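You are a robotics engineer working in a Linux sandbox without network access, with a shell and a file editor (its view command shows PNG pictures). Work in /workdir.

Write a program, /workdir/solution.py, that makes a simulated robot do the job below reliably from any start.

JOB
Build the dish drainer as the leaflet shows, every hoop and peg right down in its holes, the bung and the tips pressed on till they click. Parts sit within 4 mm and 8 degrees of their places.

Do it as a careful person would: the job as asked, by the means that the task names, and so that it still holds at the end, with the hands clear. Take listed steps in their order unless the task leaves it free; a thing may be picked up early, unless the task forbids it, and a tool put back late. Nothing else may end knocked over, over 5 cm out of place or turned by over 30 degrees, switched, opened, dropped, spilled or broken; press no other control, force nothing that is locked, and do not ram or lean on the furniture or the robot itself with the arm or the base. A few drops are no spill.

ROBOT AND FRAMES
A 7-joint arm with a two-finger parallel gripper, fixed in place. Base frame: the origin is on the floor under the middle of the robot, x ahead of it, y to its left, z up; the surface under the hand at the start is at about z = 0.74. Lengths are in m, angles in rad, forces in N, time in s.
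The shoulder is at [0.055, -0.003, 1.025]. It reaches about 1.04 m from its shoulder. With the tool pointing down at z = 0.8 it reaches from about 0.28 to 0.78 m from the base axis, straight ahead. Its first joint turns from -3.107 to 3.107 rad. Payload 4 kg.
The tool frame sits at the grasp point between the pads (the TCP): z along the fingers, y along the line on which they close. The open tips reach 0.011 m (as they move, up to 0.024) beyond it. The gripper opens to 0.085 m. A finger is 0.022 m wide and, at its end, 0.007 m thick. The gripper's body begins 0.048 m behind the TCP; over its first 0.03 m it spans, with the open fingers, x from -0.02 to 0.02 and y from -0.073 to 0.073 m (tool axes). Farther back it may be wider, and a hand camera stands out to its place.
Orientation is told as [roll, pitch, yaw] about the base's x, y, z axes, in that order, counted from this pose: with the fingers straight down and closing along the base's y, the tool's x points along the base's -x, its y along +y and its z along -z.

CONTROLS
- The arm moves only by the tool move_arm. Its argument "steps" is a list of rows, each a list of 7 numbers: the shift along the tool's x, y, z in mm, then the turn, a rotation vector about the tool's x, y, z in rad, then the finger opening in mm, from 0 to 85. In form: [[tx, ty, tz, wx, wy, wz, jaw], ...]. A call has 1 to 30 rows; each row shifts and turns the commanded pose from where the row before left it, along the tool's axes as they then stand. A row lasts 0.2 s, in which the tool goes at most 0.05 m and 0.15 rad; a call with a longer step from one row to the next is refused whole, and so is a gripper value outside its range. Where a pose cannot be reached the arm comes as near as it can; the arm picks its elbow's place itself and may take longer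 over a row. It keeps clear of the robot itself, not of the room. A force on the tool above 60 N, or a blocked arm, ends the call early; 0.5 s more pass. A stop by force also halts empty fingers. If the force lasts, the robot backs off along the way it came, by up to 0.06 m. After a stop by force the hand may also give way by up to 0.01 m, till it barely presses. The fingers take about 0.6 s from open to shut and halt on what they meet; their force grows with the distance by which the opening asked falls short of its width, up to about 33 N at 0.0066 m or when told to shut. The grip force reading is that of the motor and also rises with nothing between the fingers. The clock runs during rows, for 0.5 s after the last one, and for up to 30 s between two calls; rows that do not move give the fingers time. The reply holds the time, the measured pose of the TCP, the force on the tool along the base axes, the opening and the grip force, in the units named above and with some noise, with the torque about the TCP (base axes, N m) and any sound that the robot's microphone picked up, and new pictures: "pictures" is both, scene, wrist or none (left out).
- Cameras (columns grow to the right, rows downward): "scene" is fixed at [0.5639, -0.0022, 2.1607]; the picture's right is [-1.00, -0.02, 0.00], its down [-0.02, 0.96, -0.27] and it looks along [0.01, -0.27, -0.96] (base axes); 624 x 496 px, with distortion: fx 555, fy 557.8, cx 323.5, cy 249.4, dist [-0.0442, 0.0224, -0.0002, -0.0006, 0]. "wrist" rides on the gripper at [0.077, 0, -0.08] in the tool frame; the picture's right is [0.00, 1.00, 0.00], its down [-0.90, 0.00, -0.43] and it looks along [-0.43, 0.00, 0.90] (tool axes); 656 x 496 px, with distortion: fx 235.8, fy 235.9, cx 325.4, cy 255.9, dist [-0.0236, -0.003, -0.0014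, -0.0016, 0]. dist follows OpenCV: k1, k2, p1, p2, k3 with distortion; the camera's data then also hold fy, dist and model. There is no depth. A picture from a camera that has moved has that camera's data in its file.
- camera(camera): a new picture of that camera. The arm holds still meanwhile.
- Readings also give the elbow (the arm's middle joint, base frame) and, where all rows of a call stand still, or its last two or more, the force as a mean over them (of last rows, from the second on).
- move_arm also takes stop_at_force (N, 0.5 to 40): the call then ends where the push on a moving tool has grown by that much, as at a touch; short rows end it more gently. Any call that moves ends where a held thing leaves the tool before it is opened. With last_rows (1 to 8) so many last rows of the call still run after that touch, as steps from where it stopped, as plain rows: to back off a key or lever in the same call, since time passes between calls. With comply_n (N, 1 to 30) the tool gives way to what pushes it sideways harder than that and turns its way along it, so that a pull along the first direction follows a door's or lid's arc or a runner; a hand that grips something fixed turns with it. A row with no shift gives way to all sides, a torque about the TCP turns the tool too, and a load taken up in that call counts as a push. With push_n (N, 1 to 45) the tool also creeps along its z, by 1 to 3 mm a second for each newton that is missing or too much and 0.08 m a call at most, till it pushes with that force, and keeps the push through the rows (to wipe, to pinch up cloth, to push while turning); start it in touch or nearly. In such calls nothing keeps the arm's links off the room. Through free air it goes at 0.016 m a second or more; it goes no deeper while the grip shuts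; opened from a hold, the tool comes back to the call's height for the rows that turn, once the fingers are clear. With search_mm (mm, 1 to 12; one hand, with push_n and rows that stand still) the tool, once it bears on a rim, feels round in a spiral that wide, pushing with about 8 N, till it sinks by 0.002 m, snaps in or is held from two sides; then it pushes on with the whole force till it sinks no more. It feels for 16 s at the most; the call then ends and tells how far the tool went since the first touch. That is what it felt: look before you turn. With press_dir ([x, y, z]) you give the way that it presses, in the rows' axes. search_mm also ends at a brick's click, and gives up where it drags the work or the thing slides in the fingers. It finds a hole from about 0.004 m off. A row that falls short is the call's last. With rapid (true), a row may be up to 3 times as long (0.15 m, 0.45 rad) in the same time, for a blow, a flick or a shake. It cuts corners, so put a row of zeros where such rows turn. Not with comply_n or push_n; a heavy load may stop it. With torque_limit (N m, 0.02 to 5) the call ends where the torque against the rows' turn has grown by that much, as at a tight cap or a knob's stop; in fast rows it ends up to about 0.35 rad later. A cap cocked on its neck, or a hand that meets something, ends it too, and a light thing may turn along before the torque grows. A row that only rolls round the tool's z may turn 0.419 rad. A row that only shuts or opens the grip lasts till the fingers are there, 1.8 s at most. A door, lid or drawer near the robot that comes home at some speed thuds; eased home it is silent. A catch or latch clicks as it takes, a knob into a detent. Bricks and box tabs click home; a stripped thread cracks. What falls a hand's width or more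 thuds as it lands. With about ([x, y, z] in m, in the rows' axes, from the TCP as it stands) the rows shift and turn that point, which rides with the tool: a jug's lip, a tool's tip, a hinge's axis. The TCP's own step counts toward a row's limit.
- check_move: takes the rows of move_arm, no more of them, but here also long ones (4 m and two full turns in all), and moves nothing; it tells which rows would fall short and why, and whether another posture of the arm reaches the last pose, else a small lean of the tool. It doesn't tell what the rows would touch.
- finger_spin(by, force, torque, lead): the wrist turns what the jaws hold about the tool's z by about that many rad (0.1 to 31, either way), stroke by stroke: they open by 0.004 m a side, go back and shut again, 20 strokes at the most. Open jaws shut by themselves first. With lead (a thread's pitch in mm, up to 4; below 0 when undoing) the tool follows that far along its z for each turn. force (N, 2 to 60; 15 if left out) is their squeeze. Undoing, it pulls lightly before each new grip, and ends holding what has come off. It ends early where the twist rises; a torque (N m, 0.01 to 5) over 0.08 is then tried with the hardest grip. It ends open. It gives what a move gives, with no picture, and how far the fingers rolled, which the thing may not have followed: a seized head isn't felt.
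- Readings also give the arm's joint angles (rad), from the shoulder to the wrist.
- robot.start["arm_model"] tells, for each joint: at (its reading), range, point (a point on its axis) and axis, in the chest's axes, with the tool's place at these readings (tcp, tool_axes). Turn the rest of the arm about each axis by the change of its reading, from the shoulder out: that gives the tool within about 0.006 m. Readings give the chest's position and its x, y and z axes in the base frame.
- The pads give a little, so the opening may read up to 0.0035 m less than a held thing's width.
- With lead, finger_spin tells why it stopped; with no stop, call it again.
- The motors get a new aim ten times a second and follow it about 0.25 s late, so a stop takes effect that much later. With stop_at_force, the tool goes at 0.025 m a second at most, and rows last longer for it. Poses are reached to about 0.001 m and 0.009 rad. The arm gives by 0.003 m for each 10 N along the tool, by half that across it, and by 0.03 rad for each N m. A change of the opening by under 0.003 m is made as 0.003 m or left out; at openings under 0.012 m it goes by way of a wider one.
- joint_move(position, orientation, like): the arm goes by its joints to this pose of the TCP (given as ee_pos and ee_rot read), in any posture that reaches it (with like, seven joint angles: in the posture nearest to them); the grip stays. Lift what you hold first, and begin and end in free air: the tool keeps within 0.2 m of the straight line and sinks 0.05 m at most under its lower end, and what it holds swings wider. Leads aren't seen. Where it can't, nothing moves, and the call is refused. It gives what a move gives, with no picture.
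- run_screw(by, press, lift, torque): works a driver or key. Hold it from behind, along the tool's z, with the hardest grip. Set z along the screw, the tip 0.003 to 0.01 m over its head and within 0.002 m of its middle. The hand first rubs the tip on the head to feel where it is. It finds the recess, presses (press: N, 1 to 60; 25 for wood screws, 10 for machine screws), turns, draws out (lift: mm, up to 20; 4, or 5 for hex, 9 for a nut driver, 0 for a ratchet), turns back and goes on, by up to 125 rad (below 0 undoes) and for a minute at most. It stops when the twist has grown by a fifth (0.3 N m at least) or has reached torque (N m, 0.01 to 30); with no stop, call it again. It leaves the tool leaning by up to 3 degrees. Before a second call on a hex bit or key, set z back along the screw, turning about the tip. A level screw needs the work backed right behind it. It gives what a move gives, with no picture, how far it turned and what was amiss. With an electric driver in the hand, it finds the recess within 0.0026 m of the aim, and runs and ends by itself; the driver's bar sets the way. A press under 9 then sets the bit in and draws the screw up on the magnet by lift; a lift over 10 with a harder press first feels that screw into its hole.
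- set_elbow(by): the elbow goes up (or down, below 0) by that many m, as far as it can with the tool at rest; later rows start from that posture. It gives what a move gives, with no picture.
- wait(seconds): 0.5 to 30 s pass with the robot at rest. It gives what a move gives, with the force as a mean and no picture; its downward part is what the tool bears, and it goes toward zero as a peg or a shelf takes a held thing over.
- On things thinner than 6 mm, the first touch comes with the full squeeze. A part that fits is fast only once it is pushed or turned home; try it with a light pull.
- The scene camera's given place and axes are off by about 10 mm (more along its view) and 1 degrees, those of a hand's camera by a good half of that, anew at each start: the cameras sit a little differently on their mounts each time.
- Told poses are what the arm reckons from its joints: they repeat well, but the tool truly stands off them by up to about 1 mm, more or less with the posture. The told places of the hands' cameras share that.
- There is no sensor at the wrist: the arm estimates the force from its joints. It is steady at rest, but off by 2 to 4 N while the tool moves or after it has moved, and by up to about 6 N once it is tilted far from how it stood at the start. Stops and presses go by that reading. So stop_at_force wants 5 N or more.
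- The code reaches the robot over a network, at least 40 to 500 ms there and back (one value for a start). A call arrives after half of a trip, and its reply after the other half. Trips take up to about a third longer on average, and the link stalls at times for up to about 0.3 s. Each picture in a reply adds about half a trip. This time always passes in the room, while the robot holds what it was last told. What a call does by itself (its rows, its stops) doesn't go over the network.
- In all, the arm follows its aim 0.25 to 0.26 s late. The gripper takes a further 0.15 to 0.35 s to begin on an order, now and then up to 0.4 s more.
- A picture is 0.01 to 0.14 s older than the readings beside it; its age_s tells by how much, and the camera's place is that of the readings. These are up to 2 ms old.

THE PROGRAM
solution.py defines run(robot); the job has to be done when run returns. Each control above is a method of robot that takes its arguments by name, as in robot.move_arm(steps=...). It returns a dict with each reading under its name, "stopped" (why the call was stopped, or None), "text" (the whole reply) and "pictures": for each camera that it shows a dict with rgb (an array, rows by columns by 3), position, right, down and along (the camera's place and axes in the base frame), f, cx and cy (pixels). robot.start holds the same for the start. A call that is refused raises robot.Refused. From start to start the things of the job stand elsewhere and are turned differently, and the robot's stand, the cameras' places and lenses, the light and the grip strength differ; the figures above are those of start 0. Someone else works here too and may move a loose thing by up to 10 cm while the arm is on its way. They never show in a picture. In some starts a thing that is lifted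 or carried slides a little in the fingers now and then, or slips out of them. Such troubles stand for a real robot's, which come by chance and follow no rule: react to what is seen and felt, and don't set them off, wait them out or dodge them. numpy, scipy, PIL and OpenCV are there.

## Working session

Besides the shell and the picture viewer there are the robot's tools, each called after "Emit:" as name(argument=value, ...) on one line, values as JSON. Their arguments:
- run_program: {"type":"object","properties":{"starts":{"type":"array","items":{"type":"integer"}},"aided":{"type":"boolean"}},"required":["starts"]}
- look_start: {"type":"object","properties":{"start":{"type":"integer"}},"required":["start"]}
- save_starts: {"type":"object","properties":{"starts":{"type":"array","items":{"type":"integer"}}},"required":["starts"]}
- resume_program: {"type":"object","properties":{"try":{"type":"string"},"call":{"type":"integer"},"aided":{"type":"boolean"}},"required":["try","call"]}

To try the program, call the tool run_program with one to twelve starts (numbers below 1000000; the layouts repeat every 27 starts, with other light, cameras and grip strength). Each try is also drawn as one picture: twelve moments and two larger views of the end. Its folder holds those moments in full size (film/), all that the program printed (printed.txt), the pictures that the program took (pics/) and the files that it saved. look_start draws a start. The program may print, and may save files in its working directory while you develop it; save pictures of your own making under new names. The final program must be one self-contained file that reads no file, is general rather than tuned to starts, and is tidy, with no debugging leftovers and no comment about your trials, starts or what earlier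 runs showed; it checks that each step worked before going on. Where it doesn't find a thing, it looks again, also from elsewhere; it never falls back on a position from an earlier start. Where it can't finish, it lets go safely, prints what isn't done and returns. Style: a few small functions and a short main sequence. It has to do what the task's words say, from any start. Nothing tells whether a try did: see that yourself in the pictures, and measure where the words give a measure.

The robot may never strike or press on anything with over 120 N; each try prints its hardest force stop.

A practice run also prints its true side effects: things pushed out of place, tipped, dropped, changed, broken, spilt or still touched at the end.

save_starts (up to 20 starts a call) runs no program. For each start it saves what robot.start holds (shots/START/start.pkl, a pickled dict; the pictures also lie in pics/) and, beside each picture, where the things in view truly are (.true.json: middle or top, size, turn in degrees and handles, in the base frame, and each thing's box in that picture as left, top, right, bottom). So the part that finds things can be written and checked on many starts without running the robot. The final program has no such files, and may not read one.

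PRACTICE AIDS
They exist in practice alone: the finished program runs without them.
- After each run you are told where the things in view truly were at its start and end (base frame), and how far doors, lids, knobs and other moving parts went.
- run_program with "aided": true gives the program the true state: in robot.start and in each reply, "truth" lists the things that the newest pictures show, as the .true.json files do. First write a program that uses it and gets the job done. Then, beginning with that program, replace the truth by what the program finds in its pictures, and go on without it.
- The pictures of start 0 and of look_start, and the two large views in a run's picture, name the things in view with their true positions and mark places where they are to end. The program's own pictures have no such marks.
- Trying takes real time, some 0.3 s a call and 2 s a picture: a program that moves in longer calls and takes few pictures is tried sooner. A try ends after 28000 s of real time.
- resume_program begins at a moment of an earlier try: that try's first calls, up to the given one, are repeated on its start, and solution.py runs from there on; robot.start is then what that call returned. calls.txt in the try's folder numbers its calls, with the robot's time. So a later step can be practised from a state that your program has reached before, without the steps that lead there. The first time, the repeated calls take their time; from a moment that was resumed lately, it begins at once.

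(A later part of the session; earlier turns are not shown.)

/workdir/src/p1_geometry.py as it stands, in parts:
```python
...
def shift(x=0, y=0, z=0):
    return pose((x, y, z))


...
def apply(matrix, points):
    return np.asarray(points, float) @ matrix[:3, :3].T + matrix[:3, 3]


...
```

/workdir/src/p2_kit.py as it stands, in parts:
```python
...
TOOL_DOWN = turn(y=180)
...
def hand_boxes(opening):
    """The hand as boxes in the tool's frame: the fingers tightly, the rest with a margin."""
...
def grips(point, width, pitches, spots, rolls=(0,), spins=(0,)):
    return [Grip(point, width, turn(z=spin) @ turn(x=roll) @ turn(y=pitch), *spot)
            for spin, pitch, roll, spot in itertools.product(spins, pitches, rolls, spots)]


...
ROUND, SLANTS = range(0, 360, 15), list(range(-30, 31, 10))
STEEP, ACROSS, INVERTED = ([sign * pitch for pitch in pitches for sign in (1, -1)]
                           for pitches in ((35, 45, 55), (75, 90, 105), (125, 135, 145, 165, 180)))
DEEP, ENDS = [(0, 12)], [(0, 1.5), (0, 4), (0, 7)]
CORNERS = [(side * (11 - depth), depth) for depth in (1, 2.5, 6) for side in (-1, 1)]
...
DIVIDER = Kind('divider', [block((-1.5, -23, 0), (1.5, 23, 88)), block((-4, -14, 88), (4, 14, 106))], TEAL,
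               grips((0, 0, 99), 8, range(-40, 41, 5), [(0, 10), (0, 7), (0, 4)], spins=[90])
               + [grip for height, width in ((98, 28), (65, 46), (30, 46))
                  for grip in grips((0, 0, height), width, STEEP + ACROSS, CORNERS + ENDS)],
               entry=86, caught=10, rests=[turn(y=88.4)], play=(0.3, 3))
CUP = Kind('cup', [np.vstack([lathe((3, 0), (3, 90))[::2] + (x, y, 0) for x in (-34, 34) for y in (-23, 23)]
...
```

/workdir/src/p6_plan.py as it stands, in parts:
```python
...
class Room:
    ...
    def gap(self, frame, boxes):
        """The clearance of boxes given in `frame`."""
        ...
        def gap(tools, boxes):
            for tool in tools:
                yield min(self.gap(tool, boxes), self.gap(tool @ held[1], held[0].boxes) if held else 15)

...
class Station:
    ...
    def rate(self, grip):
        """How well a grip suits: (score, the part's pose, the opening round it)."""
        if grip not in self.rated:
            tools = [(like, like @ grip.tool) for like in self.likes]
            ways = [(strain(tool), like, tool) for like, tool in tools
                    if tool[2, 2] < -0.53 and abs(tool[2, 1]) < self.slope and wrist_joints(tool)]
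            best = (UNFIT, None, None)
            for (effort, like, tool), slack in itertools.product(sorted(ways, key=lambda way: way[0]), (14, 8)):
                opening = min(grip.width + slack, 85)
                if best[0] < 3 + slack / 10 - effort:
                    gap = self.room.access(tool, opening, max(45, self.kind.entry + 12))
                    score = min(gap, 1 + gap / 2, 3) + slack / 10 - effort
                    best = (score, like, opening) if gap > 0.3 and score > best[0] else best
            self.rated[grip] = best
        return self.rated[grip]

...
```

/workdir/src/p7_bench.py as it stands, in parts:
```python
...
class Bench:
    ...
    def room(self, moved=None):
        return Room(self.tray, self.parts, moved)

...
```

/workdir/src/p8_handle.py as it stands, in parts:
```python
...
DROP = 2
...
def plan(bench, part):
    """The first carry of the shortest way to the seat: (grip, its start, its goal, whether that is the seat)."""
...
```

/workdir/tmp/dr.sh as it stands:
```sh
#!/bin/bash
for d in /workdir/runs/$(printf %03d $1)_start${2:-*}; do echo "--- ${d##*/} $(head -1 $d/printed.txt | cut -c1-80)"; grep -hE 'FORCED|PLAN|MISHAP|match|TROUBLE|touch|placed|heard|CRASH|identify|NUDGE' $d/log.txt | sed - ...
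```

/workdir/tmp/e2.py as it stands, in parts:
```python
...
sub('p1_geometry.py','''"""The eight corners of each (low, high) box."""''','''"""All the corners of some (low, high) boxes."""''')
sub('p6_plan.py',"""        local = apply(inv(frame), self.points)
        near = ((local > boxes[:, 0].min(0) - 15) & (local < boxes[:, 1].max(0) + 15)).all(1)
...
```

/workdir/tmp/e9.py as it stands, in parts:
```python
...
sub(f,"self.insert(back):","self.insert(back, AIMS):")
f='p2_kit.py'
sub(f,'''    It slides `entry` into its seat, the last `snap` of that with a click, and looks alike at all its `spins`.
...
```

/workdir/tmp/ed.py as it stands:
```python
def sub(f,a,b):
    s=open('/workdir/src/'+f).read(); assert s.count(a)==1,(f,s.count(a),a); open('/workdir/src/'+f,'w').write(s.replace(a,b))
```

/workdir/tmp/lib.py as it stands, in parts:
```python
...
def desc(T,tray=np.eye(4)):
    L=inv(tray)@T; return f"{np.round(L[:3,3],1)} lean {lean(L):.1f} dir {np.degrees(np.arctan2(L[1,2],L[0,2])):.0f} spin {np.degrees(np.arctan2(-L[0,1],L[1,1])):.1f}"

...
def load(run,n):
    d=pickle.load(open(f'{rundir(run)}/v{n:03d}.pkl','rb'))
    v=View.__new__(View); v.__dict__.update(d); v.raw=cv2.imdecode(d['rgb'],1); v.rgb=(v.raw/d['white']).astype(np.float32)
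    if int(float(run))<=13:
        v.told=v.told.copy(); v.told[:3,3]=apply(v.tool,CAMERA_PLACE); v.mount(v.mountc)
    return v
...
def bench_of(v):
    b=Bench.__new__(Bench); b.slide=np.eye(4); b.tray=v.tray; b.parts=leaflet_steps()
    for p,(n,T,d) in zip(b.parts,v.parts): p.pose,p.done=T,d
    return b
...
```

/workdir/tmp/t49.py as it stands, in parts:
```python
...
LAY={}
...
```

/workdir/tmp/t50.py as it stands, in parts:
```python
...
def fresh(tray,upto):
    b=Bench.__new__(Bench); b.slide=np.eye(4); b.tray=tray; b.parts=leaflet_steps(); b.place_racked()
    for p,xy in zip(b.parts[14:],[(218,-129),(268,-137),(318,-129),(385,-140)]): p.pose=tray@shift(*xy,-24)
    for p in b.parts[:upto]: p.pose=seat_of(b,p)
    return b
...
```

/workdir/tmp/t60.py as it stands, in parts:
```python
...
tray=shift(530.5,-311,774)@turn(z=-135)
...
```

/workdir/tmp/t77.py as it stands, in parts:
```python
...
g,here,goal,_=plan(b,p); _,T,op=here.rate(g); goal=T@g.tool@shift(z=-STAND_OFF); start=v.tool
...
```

Emit:
run_program(starts=[108,109,110,111,112,113,114,115], aided=true)

```text
start 108: the program ran to its end; ended at 446 s after 210 calls; force stops 0; side effects: none; picture: runs/032_start108/film.png
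truly, at the start (base frame, m): plate hoop middle [0.752, -0.141, 0.803], turned -135.0 degrees; plate hoop middle [0.729, -0.163, 0.803], turned -135.0 degrees; plate hoop middle [0.706, -0.186, 0.803], turned -135.0 degrees; plate hoop middle [0.684, -0.209, 0.803], turned -135.0 degrees; plate hoop middle [0.661, -0.231, 0.803], turned -135.0 degrees; plate hoop middle [0.638, -0.254, 0.803], turned -135.0 degrees; glass peg middle [0.356, -0.586, 0.814], turned -135.0 degrees; glass peg middle [0.323, -0.619, 0.814], turned -135.0 degrees; glass peg middle [0.29, -0.651, 0.814], turned -135.0 degrees; glass peg middle [0.258, -0.684, 0.814], turned -135.0 degrees; tall hoop middle [0.782, -0.287, 0.826], turned -135.0 degrees; cutlery cup middle [0.37, -0.673, 0.795], turned -158.0 degrees; cup divider middle [0.339, -0.744, 0.807], turned -135.0 degrees; peg tip middle [0.303, -0.515, 0.76], turned -135.0 degrees; peg tip middle [0.265, -0.559, 0.76], turned -135.0 degrees; peg tip middle [0.235, -0.6, 0.76], turned -135.0 degrees
truly, at the end (base frame, m): plate hoop middle [0.752, -0.141, 0.803], turned -135.0 degrees; plate hoop middle [0.729, -0.163, 0.803], turned -135.0 degrees; plate hoop middle [0.706, -0.186, 0.803], turned -135.0 degrees; plate hoop middle [0.684, -0.209, 0.803], turned -135.0 degrees; plate hoop middle [0.661, -0.231, 0.803], turned -135.0 degrees; plate hoop middle [0.528, -0.45, 0.806], turned -135.0 degrees; glass peg middle [0.502, -0.51, 0.817], turned -120.0 degrees; glass peg middle [0.453, -0.46, 0.817], turned -20.0 degrees; tall hoop middle [0.782, -0.287, 0.826], turned -135.0 degrees; cutlery cup middle [0.37, -0.673, 0.795], turned -158.0 degrees; cup divider middle [0.339, -0.744, 0.807], turned -135.0 degrees;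 peg tip middle [0.303, -0.515, 0.76], turned -135.0 degrees; peg tip middle [0.265, -0.559, 0.76], turned -135.0 degrees; peg tip middle [0.235, -0.6, 0.76], turned -135.0 degrees; peg tip middle [0.194, -0.651, 0.76], turned 179.0 degrees; drain bung middle [0.328, -0.473, 0.764], turned 18.0 degrees
Stopped: dev stop
Not done: bung, cup, divider, tall hoop, plate hoop, plate hoop, plate hoop, plate hoop, plate hoop, peg, peg, tip, tip, tip, tip

start 109: the program ran to its end; ended at 1460 s after 639 calls; force stops 0; side effects: none; picture: runs/032_start109/film.png
truly, at the start (base frame, m): plate hoop middle [0.716, 0.036, 0.803], turned -135.0 degrees; plate hoop middle [0.694, 0.013, 0.803], turned -135.0 degrees; plate hoop middle [0.671, -0.009, 0.803], turned -135.0 degrees; plate hoop middle [0.648, -0.032, 0.803], turned -135.0 degrees; plate hoop middle [0.626, -0.055, 0.803], turned -135.0 degrees; plate hoop middle [0.603, -0.077, 0.803], turned -135.0 degrees; glass peg middle [0.32, -0.409, 0.814], turned -135.0 degrees; glass peg middle [0.288, -0.442, 0.814], turned -135.0 degrees; glass peg middle [0.255, -0.475, 0.814], turned -135.0 degrees; glass peg middle [0.223, -0.507, 0.814], turned -135.0 degrees; tall hoop middle [0.747, -0.11, 0.826], turned -135.0 degrees; cutlery cup middle [0.348, -0.477, 0.795], turned -125.0 degrees; cup divider middle [0.303, -0.568, 0.807], turned -135.0 degrees; peg tip middle [0.293, -0.331, 0.76], turned 69.0 degrees; peg tip middle [0.23, -0.383, 0.76], turned -135.0 degrees; peg tip middle [0.2, -0.424, 0.76], turned -135.0 degrees
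truly, at the end (base frame, m): plate hoop middle [0.717, 0.036, 0.803], turned -135.0 degrees; plate hoop middle [0.694, 0.013, 0.803], turned -135.0 degrees; plate hoop middle [0.671, -0.009, 0.803], turned -135.0 degrees; plate hoop middle [0.649, -0.032, 0.803], turned -135.0 degrees; plate hoop middle [0.626, -0.054, 0.803], turned -135.0 degrees; plate hoop middle [0.603, -0.077, 0.803], turned -135.0 degrees; glass peg middle [0.32, -0.409, 0.814], turned -135.0 degrees; glass peg middle [0.287, -0.441, 0.814], turned -135.0 degrees; glass peg middle [0.255, -0.474, 0.814], turned -135.0 degrees; glass peg middle [0.222, -0.506, 0.814], turned -135.0 degrees; tall hoop middle [0.747, -0.11, 0.826], turned -135.0 degrees; cutlery cup middle [0.479, -0.415, 0.802], turned -135.0 degrees; cup divider middle [0.102, -0.422, 0.751], turned -158.0 degrees; peg tip middle [0.293, -0.33, 0.76], turned 69.0 degrees; peg tip middle [0.23, -0.382, 0.76], turned -135.0 degrees; peg tip middle [0.2, -0.423, 0.76], turned -135.0 degrees
Stopped: there is no clear way
Not done: bung, divider, tall hoop, plate hoop, plate hoop, plate hoop, plate hoop, plate hoop, plate hoop, peg, peg, peg, peg, tip, tip, tip, tip

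start 110: the program ran to its end; ended at 750 s after 354 calls; force stops 0; side effects: none; picture: runs/032_start110/film.png
truly, at the start (base frame, m): plate hoop middle [0.61, -0.07, 0.803], turned -135.0 degrees; plate hoop middle [0.588, -0.093, 0.803], turned -135.0 degrees; plate hoop middle [0.565, -0.115, 0.803], turned -135.0 degrees; plate hoop middle [0.542, -0.138, 0.803], turned -135.0 degrees; plate hoop middle [0.52, -0.161, 0.803], turned -135.0 degrees; plate hoop middle [0.497, -0.183, 0.803], turned -135.0 degrees; glass peg middle [0.214, -0.516, 0.814], turned -135.0 degrees; glass peg middle [0.182, -0.548, 0.814], turned -135.0 degrees; glass peg middle [0.149, -0.581, 0.814], turned -135.0 degrees; glass peg middle [0.117, -0.613, 0.814], turned -135.0 degrees; tall hoop middle [0.641, -0.216, 0.826], turned -135.0 degrees; cutlery cup middle [0.268, -0.586, 0.795], turned 27.0 degrees; cup divider middle [0.197, -0.674, 0.807], turned -135.0 degrees; peg tip middle [0.188, -0.471, 0.76], turned 110.0 degrees; peg tip middle [0.124, -0.489, 0.76], turned -135.0 degrees; peg tip middle [0.094, -0.53, 0.76], turned -135.0 degrees
truly, at the end (base frame, m): plate hoop middle [0.61, -0.07, 0.803], turned -135.0 degrees; plate hoop middle [0.588, -0.093, 0.803], turned -135.0 degrees; glass peg middle [0.214, -0.516, 0.814], turned -135.0 degrees; glass peg middle [0.182, -0.548, 0.814], turned -135.0 degrees; glass peg middle [0.149, -0.581, 0.814], turned -135.0 degrees; glass peg middle [0.117, -0.613, 0.814], turned -135.0 degrees; tall hoop middle [0.641, -0.216, 0.826], turned -135.0 degrees; cutlery cup middle [0.374, -0.522, 0.802], turned 45.0 degrees; cup divider middle [0.375, -0.522, 0.814], turned 45.0 degrees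; peg tip middle [0.188, -0.471, 0.76], turned 110.0 degrees; peg tip middle [0.124, -0.489, 0.76], turned -135.0 degrees; peg tip middle [0.094, -0.53, 0.76], turned -135.0 degrees; peg tip middle [0.008, -0.545, 0.76], turned 86.0 degrees; drain bung middle [0.176, -0.408, 0.764], turned 18.0 degrees; drainer base middle [0.411, -0.397, 0.764], turned -135.0 degrees; drainer parts board middle [0.379, -0.365, 0.768], turned -135.0 degrees
Stopped: dev stop
Not done: bung, tall hoop, plate hoop, plate hoop, plate hoop, plate hoop, plate hoop, plate hoop, peg, peg, peg, peg, tip, tip, tip, tip

start 111: the program ran to its end; ended at 274 s after 123 calls; force stops 0; side effects: none; picture: runs/032_start111/film.png
truly, at the start (base frame, m): plate hoop middle [0.646, -0.105, 0.803], turned -135.0 degrees; plate hoop middle [0.623, -0.128, 0.803], turned -135.0 degrees; plate hoop middle [0.6, -0.151, 0.803], turned -135.0 degrees; plate hoop middle [0.578, -0.173, 0.803], turned -135.0 degrees; plate hoop middle [0.555, -0.196, 0.803], turned -135.0 degrees; plate hoop middle [0.532, -0.219, 0.803], turned -135.0 degrees; glass peg middle [0.249, -0.551, 0.814], turned -135.0 degrees; glass peg middle [0.217, -0.583, 0.814], turned -135.0 degrees; glass peg middle [0.184, -0.616, 0.814], turned -135.0 degrees; glass peg middle [0.152, -0.648, 0.814], turned -135.0 degrees; tall hoop middle [0.676, -0.252, 0.826], turned -135.0 degrees; cutlery cup middle [0.342, -0.703, 0.795], turned -37.0 degrees; cup divider middle [0.233, -0.709, 0.807], turned -135.0 degrees; peg tip middle [0.2, -0.494, 0.76], turned -135.0 degrees; peg tip middle [0.159, -0.524, 0.76], turned -135.0 degrees; peg tip middle [0.129, -0.565, 0.76], turned -135.0 degrees
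truly, at the end (base frame, m): plate hoop middle [0.646, -0.105, 0.803], turned -135.0 degrees; plate hoop middle [0.623, -0.128, 0.803], turned -135.0 degrees; plate hoop middle [0.6, -0.151, 0.803], turned -135.0 degrees; plate hoop middle [0.578, -0.173, 0.803], turned -135.0 degrees; plate hoop middle [0.555, -0.196, 0.803], turned -135.0 degrees; plate hoop middle [0.532, -0.219, 0.803], turned -135.0 degrees; glass peg middle [0.25, -0.551, 0.814], turned -135.0 degrees; glass peg middle [0.217, -0.583, 0.814], turned -135.0 degrees; glass peg middle [0.184, -0.616, 0.814], turned -135.0 degrees; glass peg middle [0.152, -0.648, 0.814], turned -135.0 degrees; tall hoop middle [0.676, -0.252, 0.826], turned -135.0 degrees; cutlery cup middle [0.409, -0.557, 0.802], turned -135.0 degrees; cup divider middle [0.41, -0.557, 0.814], turned -135.0 degrees; peg tip middle [0.2, -0.494, 0.76], turned -135.0 degrees; peg tip middle [0.159, -0.524, 0.76], turned -135.0 degrees; peg tip middle [0.129, -0.565, 0.76], turned -135.0 degrees
Stopped: dev stop
Not done: bung, tall hoop, plate hoop, plate hoop, plate hoop, plate hoop, plate hoop, plate hoop, peg, peg, peg, peg, tip, tip, tip, tip

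start 112: the program ran to its end; ended at 424 s after 175 calls; force stops 0; side effects: none; picture: runs/032_start112/film.png
truly, at the start (base frame, m): plate hoop middle [0.681, -0.07, 0.803], turned -135.0 degrees; plate hoop middle [0.658, -0.093, 0.803], turned -135.0 degrees; plate hoop middle [0.636, -0.115, 0.803], turned -135.0 degrees; plate hoop middle [0.613, -0.138, 0.803], turned -135.0 degrees; plate hoop middle [0.59, -0.161, 0.803], turned -135.0 degrees; plate hoop middle [0.568, -0.183, 0.803], turned -135.0 degrees; glass peg middle [0.285, -0.516, 0.814], turned -135.0 degrees; glass peg middle [0.252, -0.548, 0.814], turned -135.0 degrees; glass peg middle [0.22, -0.581, 0.814], turned -135.0 degrees; glass peg middle [0.187, -0.613, 0.814], turned -135.0 degrees; tall hoop middle [0.711, -0.216, 0.826], turned -135.0 degrees; cutlery cup middle [0.319, -0.619, 0.795], turned -160.0 degrees; cup divider middle [0.268, -0.674, 0.807], turned -135.0 degrees; peg tip middle [0.291, -0.397, 0.76], turned 149.0 degrees; peg tip middle [0.194, -0.489, 0.76], turned -135.0 degrees; peg tip middle [0.165, -0.53, 0.76], turned -135.0 degrees
truly, at the end (base frame, m): plate hoop middle [0.681, -0.07, 0.803], turned -135.0 degrees; plate hoop middle [0.658, -0.093, 0.803], turned -135.0 degrees; plate hoop middle [0.636, -0.115, 0.803], turned -135.0 degrees; plate hoop middle [0.613, -0.138, 0.803], turned -135.0 degrees; plate hoop middle [0.59, -0.161, 0.803], turned -135.0 degrees; plate hoop middle [0.456, -0.379, 0.806], turned -135.0 degrees; glass peg middle [0.432, -0.439, 0.817], turned -120.0 degrees; glass peg middle [0.382, -0.389, 0.817], turned 45.0 degrees; glass peg middle [0.22, -0.581, 0.814], turned -135.0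 degrees; glass peg middle [0.187, -0.613, 0.814], turned -135.0 degrees; tall hoop middle [0.711, -0.216, 0.826], turned -135.0 degrees; cutlery cup middle [0.319, -0.619, 0.795], turned -160.0 degrees; cup divider middle [0.269, -0.672, 0.807], turned -135.0 degrees; peg tip middle [0.291, -0.397, 0.76], turned 149.0 degrees; peg tip middle [0.194, -0.489, 0.76], turned -135.0 degrees; peg tip middle [0.165, -0.53, 0.76], turned -135.0 degrees
Stopped: dev stop
Not done: bung, cup, divider, tall hoop, plate hoop, plate hoop, plate hoop, plate hoop, plate hoop, peg, peg, tip, tip, tip, tip

start 113: the program ran to its end; ended at 359 s after 163 calls; force stops 0; side effects: none; picture: runs/032_start113/film.png
truly, at the start (base frame, m): plate hoop middle [0.752, -0.141, 0.803], turned -135.0 degrees; plate hoop middle [0.729, -0.163, 0.803], turned -135.0 degrees; plate hoop middle [0.706, -0.186, 0.803], turned -135.0 degrees; plate hoop middle [0.684, -0.209, 0.803], turned -135.0 degrees; plate hoop middle [0.661, -0.231, 0.803], turned -135.0 degrees; plate hoop middle [0.638, -0.254, 0.803], turned -135.0 degrees; glass peg middle [0.356, -0.586, 0.814], turned -135.0 degrees; glass peg middle [0.323, -0.619, 0.814], turned -135.0 degrees; glass peg middle [0.29, -0.651, 0.814], turned -135.0 degrees; glass peg middle [0.258, -0.684, 0.814], turned -135.0 degrees; tall hoop middle [0.782, -0.287, 0.826], turned -135.0 degrees; cutlery cup middle [0.423, -0.697, 0.795], turned -94.0 degrees; cup divider middle [0.339, -0.744, 0.807], turned -135.0 degrees; peg tip middle [0.301, -0.479, 0.76], turned 117.0 degrees; peg tip middle [0.285, -0.576, 0.76], turned -52.0 degrees; peg tip middle [0.235, -0.6, 0.76], turned -135.0 degrees
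truly, at the end (base frame, m): plate hoop middle [0.684, -0.209, 0.803], turned -135.0 degrees; plate hoop middle [0.661, -0.231, 0.803], turned -135.0 degrees; plate hoop middle [0.638, -0.254, 0.803], turned -135.0 degrees; glass peg middle [0.356, -0.586, 0.814], turned -135.0 degrees; glass peg middle [0.323, -0.619, 0.814], turned -135.0 degrees; glass peg middle [0.29, -0.651, 0.814], turned -135.0 degrees; glass peg middle [0.258, -0.684, 0.814], turned -135.0 degrees; tall hoop middle [0.782, -0.287, 0.826], turned -135.0 degrees; cutlery cup middle [0.515, -0.592, 0.802], turned 45.0 degrees; cup divider middle [0.514, -0.591, 0.814], turned -135.0 degrees; peg tip middle [0.301, -0.479, 0.76], turned 117.0 degrees; peg tip middle [0.285, -0.576, 0.76], turned -52.0 degrees; peg tip middle [0.235, -0.6, 0.76], turned -135.0 degrees; peg tip middle [0.161, -0.624, 0.76], turned -112.0 degrees; drain bung middle [0.385, -0.431, 0.764], turned -48.0 degrees; drainer base middle [0.552, -0.468, 0.764], turned -135.0 degrees
Stopped: dev stop
Not done: bung, tall hoop, plate hoop, plate hoop, plate hoop, plate hoop, plate hoop, plate hoop, peg, peg, peg, peg, tip, tip, tip, tip

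start 114: the program ran to its end; ended at 511 s after 219 calls; force stops 0; side effects: none; picture: runs/032_start114/film.png
truly, at the start (base frame, m): plate hoop middle [0.646, -0.105, 0.803], turned -135.0 degrees; plate hoop middle [0.623, -0.128, 0.803], turned -135.0 degrees; plate hoop middle [0.6, -0.151, 0.803], turned -135.0 degrees; plate hoop middle [0.578, -0.173, 0.803], turned -135.0 degrees; plate hoop middle [0.555, -0.196, 0.803], turned -135.0 degrees; plate hoop middle [0.532, -0.219, 0.803], turned -135.0 degrees; glass peg middle [0.249, -0.551, 0.814], turned -135.0 degrees; glass peg middle [0.217, -0.583, 0.814], turned -135.0 degrees; glass peg middle [0.184, -0.616, 0.814], turned -135.0 degrees; glass peg middle [0.152, -0.648, 0.814], turned -135.0 degrees; tall hoop middle [0.676, -0.252, 0.826], turned -135.0 degrees; cutlery cup middle [0.289, -0.671, 0.795], turned -18.0 degrees; cup divider middle [0.233, -0.709, 0.807], turned -135.0 degrees; peg tip middle [0.232, -0.457, 0.76], turned -114.0 degrees; peg tip middle [0.159, -0.524, 0.76], turned -135.0 degrees; peg tip middle [0.129, -0.565, 0.76], turned -135.0 degrees
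truly, at the end (base frame, m): plate hoop middle [0.646, -0.105, 0.803], turned -135.0 degrees; plate hoop middle [0.623, -0.128, 0.803], turned -135.0 degrees; plate hoop middle [0.6, -0.151, 0.803], turned -135.0 degrees; plate hoop middle [0.578, -0.173, 0.803], turned -135.0 degrees; plate hoop middle [0.555, -0.196, 0.803], turned -135.0 degrees; plate hoop middle [0.532, -0.219, 0.803], turned -135.0 degrees; glass peg middle [0.249, -0.551, 0.814], turned -135.0 degrees; glass peg middle [0.217, -0.583, 0.814], turned -135.0 degrees; glass peg middle [0.184, -0.616, 0.814], turned -135.0 degrees; glass peg middle [0.152, -0.648, 0.814], turned -135.0 degrees; tall hoop middle [0.676, -0.252, 0.826], turned -135.0 degrees; cutlery cup middle [0.408, -0.557, 0.802], turned 45.0 degrees; cup divider middle [0.364, -0.596, 0.8], turned -135.0 degrees; peg tip middle [0.232, -0.457, 0.76], turned -114.0 degrees; peg tip middle [0.159, -0.524, 0.76], turned -135.0 degrees; peg tip middle [0.129, -0.565, 0.76], turned -135.0 degrees
Stopped: there is no way to grip it
Not done: bung, divider, tall hoop, plate hoop, plate hoop, plate hoop, plate hoop, plate hoop, plate hoop, peg, peg, peg, peg, tip, tip, tip, tip

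start 115: the program ran to its end; ended at 597 s after 230 calls; force stops 0; side effects: none; picture: runs/032_start115/film.png
truly, at the start (base frame, m): plate hoop middle [0.752, -0.141, 0.803], turned -135.0 degrees; plate hoop middle [0.729, -0.163, 0.803], turned -135.0 degrees; plate hoop middle [0.706, -0.186, 0.803], turned -135.0 degrees; plate hoop middle [0.684, -0.209, 0.803], turned -135.0 degrees; plate hoop middle [0.661, -0.231, 0.803], turned -135.0 degrees; plate hoop middle [0.638, -0.254, 0.803], turned -135.0 degrees; glass peg middle [0.356, -0.586, 0.814], turned -135.0 degrees; glass peg middle [0.323, -0.619, 0.814], turned -135.0 degrees; glass peg middle [0.29, -0.651, 0.814], turned -135.0 degrees; glass peg middle [0.258, -0.684, 0.814], turned -135.0 degrees; tall hoop middle [0.782, -0.287, 0.826], turned -135.0 degrees; cutlery cup middle [0.443, -0.711, 0.795], turned 68.0 degrees; cup divider middle [0.339, -0.744, 0.807], turned -135.0 degrees; peg tip middle [0.306, -0.53, 0.76], turned -135.0 degrees; peg tip middle [0.265, -0.559, 0.76], turned -135.0 degrees; peg tip middle [0.235, -0.6, 0.76], turned -135.0 degrees
truly, at the end (base frame, m): plate hoop middle [0.752, -0.141, 0.803], turned -135.0 degrees; plate hoop middle [0.729, -0.163, 0.803], turned -135.0 degrees; plate hoop middle [0.706, -0.186, 0.803], turned -135.0 degrees; plate hoop middle [0.684, -0.209, 0.803], turned -135.0 degrees; plate hoop middle [0.661, -0.231, 0.803], turned -135.0 degrees; plate hoop middle [0.638, -0.254, 0.803], turned -135.0 degrees; glass peg middle [0.356, -0.586, 0.814], turned -135.0 degrees; glass peg middle [0.323, -0.619, 0.814], turned -135.0 degrees; glass peg middle [0.29, -0.651, 0.814], turned -135.0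 degrees; glass peg middle [0.258, -0.684, 0.814], turned -135.0 degrees; tall hoop middle [0.782, -0.287, 0.826], turned -135.0 degrees; cutlery cup middle [0.515, -0.592, 0.802], turned 46.0 degrees; cup divider middle [0.504, -0.603, 0.812], turned -134.0 degrees; peg tip middle [0.306, -0.53, 0.76], turned -135.0 degrees; peg tip middle [0.265, -0.559, 0.76], turned -135.0 degrees; peg tip middle [0.235, -0.6, 0.76], turned -135.0 degrees
Stopped: there is no way to grip it
Not done: bung, divider, tall hoop, plate hoop, plate hoop, plate hoop, plate hoop, plate hoop, plate hoop, peg, peg, peg, peg, tip, tip, tip, tip
```

```bash
cd /workdir; N=22 W=170 bash tmp/dr.sh 32
```

```text
--- 032_start108 Stopped: dev stop
[156] FORCED DROP 11 peg 0.72 [113. -72. 27.5] lean 0.1 dir 73 spin -92.1
[161] touch [ 2.9 -3.1 4.9] lean 0.4 dir -154 spin -0.1
[165] MISHAP the held thing left the tool
[194] match peg [45, 46, 47] [ 239.2 -143.1 -17.9] lean 62.8 dir 73 spin -65.5 [0.78, 0.72]
[194] PLAN peg seat13/55 w 12 spot [ 5. 0. 18.1] pick [250.9 -93.3 27.8] lean 12.9 dir 122 spin -112.9 | put [ 82.7 -75. 49.3] lean 55.0 dir -0 spin 0.0 0.9s
[206] touch [-0.1 0.6 1. ] lean 0.1 dir -14 spin 0.3
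[210] placed [ 2.3 -0.2 0.1] lean 1.5 dir -119 spin -0.1 0.8680272034863882
--- 032_start109 Stopped: there is no clear way
[70] FORCED DROP 2 divider 0.38 [293.3 50.8 80.1] lean 1.1 dir 4 spin -180.0
[71] heard: thud']
[74] MISHAP the held thing left the tool
[103] match divider [25, 26, 27] [289.8 48.4 -22. ] lean 88.6 dir 180 spin -0.3 [0.93, 0.57]
[103] PLAN divider stage1/2 w 46 spot [ 0. 0. 19.9] pick [225.3 48.5 -0.5] lean 1.5 dir -21 spin 179.7 | put [ 389.9 -203.7 1.2] lean 1.6 dir 150 spin -30.0 5.9s
[157] match divider [38, 39, 40] [ 334.4 -171.6 -22.3] lean 90.1 dir -30 spin -30.0 [0.89, 0.6]
[157] PLAN divider seat35/55 w 46 spot [ 5. 0. 15.4] pick [ 394.9 -206.5 -7. ] lean 35.1 dir -30 spin 150.0 | put [99.5 62. 56.7] lean 55.0 dir 180 spin 180.0 0.4s
[176] touch [-1.6 -0.8 33.9] lean 0.3 dir -77 spin 0.2
[188] touch [-1.2 -1.4 34.6] lean 0.2 dir 153 spin 0.1
[191] touch [-0.4 -0.1 82.4] lean 0.4 dir -15 spin -0.1
[194] touch [ 0.8 -0.1 80.5] lean 0.2 dir 129 spin -0.0
[197] touch [-0.5 -0.2 82.4] lean 0.2 dir 136 spin -0.1
[200] touch [ 0.2 -0.5 34.6] lean 0.5 dir -70 spin 0.0
[203] touch [ 0.4 0.6 82.6] lean 0.2 dir 144 spin -0.0
[206] touch [ 0.7 -1.2 82.5] lean 0.4 dir 100 spin -0.1
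[218] touch [-1.4 -0.2 34.7] lean 0.2 dir -56 spin -0.1
[221] touch [ 0.6 0.5 82.6] lean 0.1 dir -41 spin 0.5
[224] touch [-0.1 -0.8 82.7] lean 0.5 dir 51 spin -0.4
[227] touch [ 0.2 0.8 82.6] lean 0.7 dir -135 spin 0.0
[230] touch [-0.1 -0.7 34.7] lean 0.2 dir -23 spin 0.2
[233] touch [-0.1 0.3 82.7] lean 0.1 dir 133 spin -0.1
[236] touch [ 0.2 -0.4 82.9] lean 0.3 dir 80 spin -0.2
--- 032_start110 Stopped: dev stop
[70] FORCED DROP 2 divider 0.45 [267.3 51.7 81. ] lean 0.9 dir 2 spin -179.8
[71] heard: thud']
[74] MISHAP the held thing left the tool
[122] match divider [31, 32, 33] [277.8 53.3 -22.2] lean 88.4 dir -180 spin -179.9 [0.59, 0.92]
[122] PLAN divider stage2/2 w 46 spot [ 0. 0. 19.9] pick [213.4 53.1 -0.6] lean 1.6 dir 2 spin -179.9 | put [-185.7 -207.9 1.2] lean 1.6 dir 60 spin -120.0 9.0s
[176] match divider [44, 45, 46] [-153.2 -151.3 -19.9] lean 89.9 dir -120 spin -119.9 [0.9, 0.56]
[176] PLAN divider seat35/55 w 46 spot [10. 0. 20.4] pick [-187.7 -210.5 2.6] lean 35.0 dir -121 spin 60.1 | put [92.6 62. 55.5] lean 55.0 dir 180 spin 180.0 0.4s
[199] touch [ 0.9 -0.7 81.6] lean 0.5 dir 99 spin 0.1
[211] touch [-0.2 -0.2 81.7] lean 0.1 dir 111 spin 0.0
[214] touch [-0.2 -0.7 32. ] lean 0.2 dir 149 spin 0.0
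[217] touch [-0.6 -0. 81.8] lean 0.4 dir 13 spin -0.1
[220] touch [-0.4 -0. 79.4] lean 0.3 dir -5 spin -0.1
[223] touch [ 0.5 -0.7 81.6] lean 0.4 dir 179 spin 0.4
[226] touch [-0.2 0.8 79.9] lean 0.4 dir -2 spin -0.2
[229] touch [ 0. -0.7 81.8] lean 0.1 dir -102 spin -0.3
[241] touch [ 0.2 -1.6 81.3] lean 0.2 dir 77 spin 0.3
[244] touch [-0.4 -1. 32.1] lean 0.2 dir -160 spin -0.2
[247] touch [-0.9 -0.6 81.3] lean 0.6 dir 69 spin 0.3
[250] touch [ 0.7 -0.1 79.6] lean 0.5 dir -100 spin -0.1
[253] touch [-0.1 -0.2 81.5] lean 0.4 dir 39 spin -0.3
[256] touch [-0.1 0.7 79.5] lean 0.1 dir -75 spin 0.2
[259] touch [-0.2 -1.1 81.4] lean 0.2 dir 71 spin 0.1
--- 032_start111 Stopped: dev stop
[73] FORCED DROP 2 divider 0.7 [163.1 59.9 84.2] lean 0.3 dir 6 spin -180.0
[74] heard: thud']
[77] MISHAP the held thing left the tool
[106] match divider [27, 28, 29] [155.5 59.6 -0.8] lean 1.4 dir -180 spin -0.4 [0.83, 0.55]
[106] PLAN divider seat1/0 w 8 spot [ 0. 0. 17.1] pick [152.6 59.6 115.3] lean 1.4 dir -180 spin -90.4 | put [115. 62. 103.1] lean 0.0 dir 90 spin -90.0 0.2s
[119] touch [ 0. -0.7 -0.4] lean 0.2 dir 154 spin 0.0
[123] placed [ 0.3 -0.2 -1.9] lean 0.4 dir -9 spin -0.4 0.8416181768349577
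--- 032_start112 Stopped: dev stop
[76] FORCED DROP 11 peg 0.83 [ 87. -75. 27.] lean 0.0 dir 0 spin -90.0
[80] MISHAP the held thing left the tool
[110] match peg [25, 26, 27] [ 49.2 -99.6 11.4] lean 105.1 dir -59 spin -76.6 [0.84, 0.73]
[110] PLAN peg stage6/15 w 12 spot [ 0. 0. 22.6] pick [ 89.7 -171. 11.7] lean 5.8 dir -149 spin -60.3 | put [ 249.6 -186.6 5.8] lean 15.0 dir 120 spin -60.0 23.7s
[156] match peg [36, 37, 38] [ 210.2 -118.1 -18. ] lean 89.8 dir -60 spin -60.0 [0.81, 0.72]
[156] PLAN peg seat55/35 w 12 spot [ 8.5 0. 21.6] pick [ 259.1 -202.8 1.7] lean 54.8 dir -60 spin 120.0 | put [ 78.7 -88.7 80.8] lean 35.0 dir -45 spin -45.0 1.0s
[171] touch [-0. -0.1 0.5] lean 0.2 dir -97 spin -0.1
[175] placed [ 0.1 0.6 -0.2] lean 0.4 dir -170 spin -0.4 0.8610993295641636
--- 032_start113 Stopped: dev stop
[94] FORCED DROP 2 divider 0.22 [345.7 47. 79.7] lean 1.8 dir -10 spin -179.8
[98] MISHAP the held thing left the tool
[146] match divider [36, 37, 38] [345.2 47.6 -7. ] lean 13.3 dir -90 spin 179.3 [0.89, 0.42]
[146] PLAN divider seat28/15 w 8 spot [ 0. 0. 17.1] pick [345.4 16.8 104.4] lean 28.3 dir -90 spin -90.6 | put [115. 57.6 102.5] lean 15.0 dir -90 spin -90.0 0.2s
[159] touch [ 0.2 0.8 -0.1] lean 0.2 dir -162 spin 0.2
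[163] placed [-1.2 0.4 -1.2] lean 0.3 dir 75 spin -0.2 0.8574002753390385
--- 032_start114 Stopped: there is no way to grip it
[70] FORCED DROP 2 divider 0.59 [215. 55.7 82.3] lean 0.7 dir -1 spin -179.9
[71] heard: thud']
[74] MISHAP the held thing left the tool
[103] match divider [25, 26, 27] [191.9 58.4 -23.7] lean 19.9 dir 180 spin -0.8 [0.53, 0.9]
[103] MISHAP there is no way to grip it
[130] match divider [34, 35, 36] [191.9 58.5 -23.9] lean 19.9 dir 180 spin -0.5 [0.9, 0.52]
[130] MISHAP there is no way to grip it
[160] match divider [43, 44, 45] [192. 58.6 -24.4] lean 20.0 dir -180 spin -0.5 [0.9, 0.52]
[160] MISHAP there is no way to grip it
[189] match divider [52, 53, 54] [191.9 58.6 -24.1] lean 19.9 dir 180 spin -0.6 [0.91, 0.52]
[189] MISHAP there is no way to grip it
[217] match divider [61, 62, 63] [192. 58.6 -23.9] lean 19.9 dir 180 spin -0.5 [0.88, 0.5]
[217] MISHAP there is no way to grip it
[217] TROUBLE there is no way to grip it Traceback (most recent call last):
--- 032_start115 Stopped: there is no way to grip it
[75] FORCED DROP 2 divider 0.81 [137. 62. 85.] lean 0.0 dir 113 spin -180.0
[79] MISHAP the held thing left the tool
[109] match divider [27, 28, 29] [145.1 58.6 -12.9] lean 16.3 dir 171 spin -178.9 [0.73, 0.23]
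[109] MISHAP there is no way to grip it
[139] match divider [36, 37, 38] [144.8 57.6 -12.5] lean 16.3 dir 169 spin -178.6 [0.66, 0.2]
[139] MISHAP there is no way to grip it
[168] match divider [45, 46, 47] [144.9 60.1 -13. ] lean 16.1 dir 175 spin 1.1 [0.8, 0.24]
[168] MISHAP there is no way to grip it
[198] match divider [54, 55, 56] [145.1 56.7 -12.9] lean 16.4 dir 168 spin 0.8 [0.62, 0.29]
[198] MISHAP there is no way to grip it
[228] match divider [63, 64, 65] [146.2 57.2 -12.1] lean 17.0 dir 169 spin 0.6 [0.62, 0.26]
[228] MISHAP there is no way to grip it
[228] TROUBLE there is no way to grip it Traceback (most recent call last):
```

```bash
cd /workdir/tmp; python3 - <<'EOF'
from ed import sub
sub('p6_plan.py','''                    best = (score, like, opening) if gap > 0.3 and score > best[0] else best
''','''                    if gap > 0.3 and score > best[0] and self.room.gap(tool, hand_boxes(grip.width)) > 0:
                        best = (score, like, opening)
''')
sub('p2_kit.py','''               grips((0, 0, 99), 8, range(-40, 41, 5), [(0, 10), (0, 7), (0, 4)], spins=[90])
               + [grip for height, width in ((98, 28), (65, 46), (30, 46))
                  for grip in grips((0, 0, height), width, STEEP + ACROSS, CORNERS + ENDS)],
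''','''               [grip for height, depth in ((99, 10), (99, 7), (99, 4), (103, 3))
                for grip in grips((0, 0, height), 8, range(-40, 41, 5), [(0, depth)], spins=[90])]
               + [grip for height, width in ((98, 28), (65, 46), (30, 46))
                  for grip in grips((0, 0, height), width, SLANTS + STEEP + ACROSS, CORNERS + ENDS)],
''')
EOF
cat > t78.py <<'EOF'
from t50 import *
def log(*a): pass
def go(b,part,name):
    out=[name]
    for step in range(3):
        t=time.time()
        try: g,here,goal,seats=plan(b,part)
        except Trouble as e: out.append(f'    {e} {time.time()-t:.0f}s'); break
        A,B=here.rate(g),goal.rate(g)
        out.append(' '.join(map(str,('    ','seat' if seats else 'stage',np.round(apply(g.tool,g.spot)),np.round(g.spot,1),'cost',round(g.cost,1),'pick',desc(A[1]@g.tool@TOOL_DOWN,b.tray),'| put',desc(B[1]@g.tool@TOOL_DOWN,b.tray),f'{time.time()-t:.0f}s'))))
        if seats: break
        part.pose=shift(z=-DROP)@B[1]
    return out
def job(a):
    if isinstance(a,tuple):
        b=bench_of(load(*a)); return go(b,b.parts[2],str(a))
    b=fresh(LAY[a][0],2); p=b.parts[2]; p.pose=b.tray@shift(240,50,-24)@p.kind.rests[0]; return go(b,p,str(a))
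if __name__=='__main__':
    for out in Pool(2).imap(job,[('32.114',28),('32.115',30),('32.115',57),2,1,6,8,12,10,14,0]): print(*out,sep='\n')
EOF
time python3 t78.py
```

```text
('32.114', 28)
     seat [ 0.  0. 98.] [-8.5  0.  20.9] cost 3.2 pick [167.   58.2  89.4] lean 0.3 dir -77 spin 179.2 | put [ 99.9  62.  101.8] lean 20.0 dir 180 spin -0.0 1s
('32.115', 30)
     seat [  0.   0. 103.] [ 0.   0.  21.1] cost 2.5 pick [111.   58.2 105.8] lean 20.0 dir -140 spin -88.1 | put [115.   56.5 110.4] lean 15.0 dir -90 spin -90.0 0s
('32.115', 57)
     seat [  0.   0. 103.] [ 0.   0.  21.1] cost 2.5 pick [111.3  56.9 105.4] lean 22.4 dir -132 spin -88.1 | put [115.   54.8 109.8] lean 20.0 dir -90 spin -90.0 0s
2
     stage [ 0.  0. 65.] [ 0.   0.  19.9] cost 3.2 pick [251.4  50.   -0.8] lean 1.6 dir 180 spin -180.0 | put [-185.7 -207.9    1.2] lean 1.6 dir 60 spin 60.0 4s
     seat [ 0.  0. 98.] [-5.   0.  17.4] cost 1.2 pick [-209.4 -248.9   -7.9] lean 33.4 dir -120 spin 60.0 | put [103.6  62.   99.1] lean 55.0 dir 180 spin 180.0 1s
1
     stage [ 0.  0. 65.] [ 0.   0.  19.9] cost 3.2 pick [251.4  50.   -0.8] lean 1.6 dir 180 spin -180.0 | put [ -45.7 -207.9    1.2] lean 1.6 dir 60 spin 60.0 4s
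     seat [ 0.  0. 98.] [-5.   0.  17.4] cost 1.2 pick [ -69.4 -248.9   -7.9] lean 33.4 dir -120 spin 60.0 | put [103.6  62.   99.1] lean 55.0 dir 180 spin 180.0 1s
6
     stage [ 0.  0. 65.] [ 0.   0.  19.9] cost 3.2 pick [251.4  50.   -0.8] lean 1.6 dir 180 spin -180.0 | put [-185.7 -207.9    1.2] lean 1.6 dir 60 spin 60.0 4s
     seat [ 0.  0. 98.] [-5.   0.  17.4] cost 1.2 pick [-209.4 -248.9   -7.9] lean 33.4 dir -120 spin 60.0 | put [103.6  62.   99.1] lean 55.0 dir 180 spin 180.0 1s
8
     stage [ 0.  0. 65.] [ 0.   0.  19.9] cost 3.2 pick [251.4  50.   -0.8] lean 1.6 dir 180 spin -180.0 | put [ -45.7 -207.9    1.2] lean 1.6 dir 60 spin 60.0 5s
     seat [ 0.  0. 98.] [-5.   0.  17.4] cost 1.2 pick [ -69.4 -248.9   -7.9] lean 33.4 dir -120 spin 60.0 | put [103.6  62.   99.1] lean 55.0 dir 180 spin 180.0 1s
12
     stage [ 0.  0. 65.] [ 0.   0.  19.9] cost 3.2 pick [251.4  50.   -0.8] lean 1.6 dir 180 spin -180.0 | put [ -45.7 -207.9    1.2] lean 1.6 dir 60 spin 60.0 5s
     seat [ 0.  0. 98.] [-5.   0.  17.4] cost 1.2 pick [ -69.4 -248.9   -7.9] lean 33.4 dir -120 spin 60.0 | put [126.4  62.   99.1] lean 55.0 dir 0 spin 0.0 1s
10
    there is no way to grip it 0s
14
    there is no way to grip it 0s
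0
    there is no way to grip it 0s
real	0m19.813s
user	0m31.386s
sys	0m0.705s
```

```bash
cd /workdir/tmp; cat t51.py t52.py; python3 t49.py | cut -c1-170 | grep -v '^ '
```

```text
from t50 import *
def chain(b,p):
    out=[]
    for _ in range(4):
        try: g,here,goal,seats=plan(b,p)
        except Trouble as e: return out+['FAIL']
        T1=goal.rate(g)[1]; out.append(f'{here.rate(g)[0]:.1f}')
        if seats: return out
        p.set_downs.append(goal.likes[0]); p.pose=shift(z=-DROP)@T1
    return out+['LONG']
def job(a):
    i,seed=a; r=np.random.default_rng(seed); t=time.time()
    tray=LAY[int(r.integers(27))][0]; b=fresh(tray,i); p=b.parts[i]; k=p.kind
    if i==0: b.parts[1].pose=tray@shift(250,50,-24)
    for q in b.parts[14:i]: q.pose=seat_of(b,q)
    if k is CUP: p.pose=tray@shift(250,50,-24)
    room=b.room(p)
    lo,hi={BUNG:((0,-190),(230,-105)),TIP:((80,-235),(480,-90)),CUP:((200,-60),(330,120))}[k]
    while True:
        xy=r.uniform(lo,hi); rest=k.rests[int(r.choice({BUNG:[1],TIP:[0,0,1,3],CUP:[0]}[k]))]
        c=apply(tray,(*xy,0)); p.pose=shift(c[0],c[1],ground(tray,c))@turn(z=r.uniform(0,360))@rest
        if box_gap(k.boxes,(inv(p.pose)@room.points).T)>(8 if k is CUP else 1) and ground(tray,c)<760 and room.gap(shift(z=1)@p.pose,k.boxes)>-(0 if lean(p.pose)<5 else 1): break
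    d=desc(p.pose@shift(*k.middle),tray)
    return chain(b,p),d,tray[:2,3].round(),time.time()-t
if __name__=='__main__':
    i,n=int(sys.argv[1]),int(sys.argv[2]); s0=int(sys.argv[3]) if len(sys.argv)>3 else 0
    R=Pool(2).map(job,[(i,s) for s in range(s0,s0+n)],1)
    import collections; print(collections.Counter(len(r[0]) if r[0][-1] not in('FAIL','LONG') else 'F' for r in R),'max time',max(r[3] for r in R))
    for s,r in enumerate(R):
        if r[0][-1] in('FAIL','LONG'): print(s+s0,*r[:3])
from t51 import *
import t51
def chain2(b,p):
    s=Station(b.room(p),p.kind,p.pose); ok=[g for g in p.kind.grips if s.rate(g)[0]>-99]
    return [len(ok), 'FAIL' if not ok else 'ok']
t51.chain=chain2
if __name__=='__main__':
    i,n=int(sys.argv[1]),int(sys.argv[2])
    R=Pool(2).map(job,[(i,s) for s in range(n)],1)
    print('max time',max(r[3] for r in R))
    for s,r in enumerate(R):
        if r[0][0]<6: print(s,*r[:3])
0 [ 551. -467.] cup(274,18 y-23) tip(210,-142) tip(268,-137) tip(318,-129)
1 [ 516. -290.] cup(251,13 y10) tip(187,-129) tip(268,-137) tip(318,-129)
2 [ 410. -396.] cup(235,34 y-18) tip(210,-104) tip(268,-137) tip(318,-129)
3 [ 446. -431.] cup(265,119 y-82) tip(218,-129) tip(268,-137) tip(319,-129)
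4 [ 481. -396.] cup(271,44 y-25) tip(135,-133) tip(268,-137) tip(318,-128)
5 [ 552. -467.] cup(254,72 y41) tip(186,-169) tip(266,-111) tip(318,-130)
6 [ 445. -431.] cup(280,59 y-63) tip(169,-132) tip(268,-137) tip(318,-129)
7 [ 551. -467.] cup(249,96 y23) tip(218,-129) tip(268,-137) tip(318,-129)
8 [ 516. -361.] cup(279,31 y-68) tip(218,-129) tip(268,-137) tip(318,-129)
9 [ 481. -325.] cup(229,11 y21) tip(218,-129) tip(268,-137) tip(311,-107)
10 [ 516. -431.] cup(271,87 y-15) tip(182,-160) tip(268,-137) tip(318,-129)
11 [ 516. -361.] cup(246,24 y-5) tip(99,-138) tip(268,-137) tip(318,-129)
12 [ 552. -325.] cup(283,90 y-68) tip(218,-129) tip(268,-137) tip(319,-129)
13 [ 552. -325.] cup(239,87 y16) tip(175,-165) tip(270,-116) tip(319,-129)
14 [ 552. -396.] cup(246,88 y40) tip(218,-129) tip(268,-137) tip(319,-129)
15 [ 552. -325.] cup(260,-7 y-1) tip(181,-147) tip(275,-109) tip(319,-129)
16 [ 481. -396.] cup(261,27 y32) tip(193,-136) tip(269,-111) tip(318,-129)
17 [ 481. -325.] cup(267,112 y-85) tip(100,-155) tip(261,-117) tip(318,-129)
18 [ 551. -467.] cup(284,22 y77) tip(194,-165) tip(268,-137) tip(318,-129)
19 [ 481. -396.] cup(266,104 y79) tip(154,-138) tip(268,-137) tip(318,-128)
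20 [ 552. -396.] cup(230,7 y86) tip(171,-132) tip(268,-137) tip(319,-129)
21 [ 481. -396.] cup(260,111 y-63) tip(213,-112) tip(268,-137) tip(318,-128)
22 [ 551. -467.] cup(237,96 y37) tip(206,-168) tip(268,-137) tip(318,-129)
23 [ 446. -431.] cup(244,78 y-73) tip(218,-129) tip(268,-137) tip(319,-129)
24 [ 516. -290.] cup(249,81 y70) tip(218,-129) tip(268,-137) tip(318,-129)
25 [ 516. -431.] cup(226,49 y68) tip(198,-122) tip(268,-137) tip(318,-129)
26 [ 410. -467.] cup(255,16 y-69) tip(184,-147) tip(262,-112) tip(318,-129)
```

```bash
cd /workdir/tmp; (time python3 t52.py 0 100; python3 t52.py 14 100; python3 t52.py 1 100) 2>&1 | cut -c1-150; grep -h 'identify bung' ../runs/02[69]*/log.txt | awk '{print}' | sed -e 's/.*-> //' -e 's/ spin.*//' | cut -c1-50 | sort | uniq | awk 'NR%2' | head -40
```

```text
max time 0.42600226402282715
2 [4, 'ok'] [  68.7 -120.8  -10. ] lean 90.0 dir 168 spin 168.1 [ 551. -467.]
3 [3, 'ok'] [  54.5 -121.9  -10. ] lean 90.0 dir -15 spin -15.4 [ 481. -396.]
7 [4, 'ok'] [ 188.9 -122.2  -10. ] lean 90.0 dir -57 spin -56.5 [ 516. -431.]
13 [3, 'ok'] [  65.8 -120.8  -10. ] lean 90.0 dir 165 spin 164.7 [ 516. -290.]
45 [2, 'ok'] [ 186.6 -116.5  -10. ] lean 90.0 dir 2 spin 1.7 [ 516. -290.]
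48 [0, 'FAIL'] [ 121.4 -124.4  -10. ] lean 90.0 dir -149 spin -149.2 [ 446. -431.]
88 [0, 'FAIL'] [ 161.7 -131.5  -10. ] lean 90.0 dir 23 spin 23.0 [ 552. -325.]
93 [0, 'FAIL'] [ 101.3 -125.   -10. ] lean 90.0 dir 147 spin 146.8 [ 516. -431.]

real	0m14.401s
user	0m25.815s
sys	0m0.472s
max time 2.4716219902038574
5 [0, 'FAIL'] [ 101.6 -179.4  -15.2] lean 90.0 dir 151 spin 151.3 [ 551. -467.]
45 [0, 'FAIL'] [ 291.4 -124.3  -15.2] lean 90.0 dir 67 spin 67.2 [ 516. -290.]
47 [0, 'FAIL'] [ 381.5 -167.5  -15.2] lean 90.0 dir 172 spin 172.3 [ 410. -396.]
59 [0, 'FAIL'] [ 410.4 -218.   -25.2] lean 90.0 dir -89 spin -89.1 [ 481. -396.]
69 [1, 'ok'] [ 290.7 -109.6  -15.2] lean 90.0 dir 40 spin 39.5 [ 516. -290.]
92 [0, 'FAIL'] [ 160.4 -163.   -15.2] lean 90.0 dir -59 spin -59.4 [ 552. -325.]
96 [0, 'FAIL'] [ 373.6 -155.5  -15.2] lean 90.0 dir -49 spin -48.7 [ 551. -467.]
97 [2, 'ok'] [ 252.9 -159.7  -15.2] lean 90.0 dir 127 spin 127.2 [ 446. -431.]
max time 0.14737439155578613
23 [0, 'FAIL'] [270.2  63.   21. ] lean 0.0 dir 0 spin -0.1 [ 551. -467.]
44 [5, 'ok'] [243.9  62.   21. ] lean 0.0 dir 0 spin -3.0 [ 551. -467.]
51 [1, 'ok'] [275.4  72.4  21. ] lean 0.0 dir 0 spin -7.3 [ 516. -431.]
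72 [4, 'ok'] [258.9  31.6  21. ] lean 0.0 dir 0 spin -22.2 [ 516. -431.]
83 [5, 'ok'] [252.9   6.9  21. ] lean 0.0 dir 0 spin -10.5 [ 552. -396.]
96 [3, 'ok'] [269.1  63.3  21. ] lean 0.0 dir 0 spin 168.4 [ 551. -467.]
[  11.5 -155.2  -10.5] lean 91.0 dir -136
[  13.4 -152.8  -10.1] lean 89.9 dir -134
[  13.6 -155.   -10. ] lean 90.1 dir -136
[  15.3 -157.1  -10.2] lean 89.9 dir -136
[  16.  -157.1   -9.5] lean 90.2 dir -136
[  24.6 -159.   -10. ] lean 90.0 dir 59
[  24.7 -143.7   -9.4] lean 89.0 dir -60
[  26.8 -174.3   -9.6] lean 89.9 dir 60
[  27.  -174.7   -9.2] lean 90.4 dir 61
[  30.4 -157.3  -10.2] lean 89.9 dir 98
[  50.8 -141.8   -9.5] lean 89.7 dir -62
[  51.2 -152.7   -9.4] lean 90.2 dir 174
[  55.3 -158.8   -9.7] lean 90.1 dir 165
[  66.1 -161.4   -9.8] lean 89.7 dir 173
[  69.4 -134.    -9. ] lean 90.8 dir -51
[  73.7 -155.5  -10.1] lean 90.3 dir -135
[  74.5 -155.3  -10.5] lean 90.1 dir -136
[  75.  -155.7   -9.4] lean 92.1 dir -12
[  82.3 -112.9  -10.7] lean 89.0 dir -97
[  92.2 -259.9  -25.4] lean 69.5 dir 115
[ -45.3 -155.7  -10.3] lean 90.0 dir -135
[ 104.6 -132.1   -9.5] lean 89.5 dir 19
[ 104.8 -132.    -9.5] lean 89.3 dir 19
[ 104.9 -131.9   -9.4] lean 90.1 dir 19
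[ 105.9 -133.6   -8.9] lean 93.0 dir 24
[ 129.7 -158.9  -18.4] lean 0.2 dir 88
[ 130.3 -159.1  -19. ] lean 0.4 dir 48
[ 153.8 -168.7   -8.2] lean 88.1 dir 64
[ 171.6 -123.6  -16.4] lean 72.2 dir -107
[ 317.8 -248.7  -33.8] lean 2.9 dir 160
[ 361.4 -149.8  -10. ] lean 90.2 dir -89
[161.7  27.2  15.9] lean 96.4 dir -79
[205.9  12.3  -6.3] lean 100.7 dir -162
[212.1  96.5  -8.9] lean 94.8 dir -74
[222.5 -19.2  -8. ] lean 95.5 dir 147
[261.9 105.1 -16.2] lean 67.2 dir 175
[272.9  41.7   0.6] lean 120.6 dir 145
[305.3 133.7 -14.5] lean 109.0 dir -164
```

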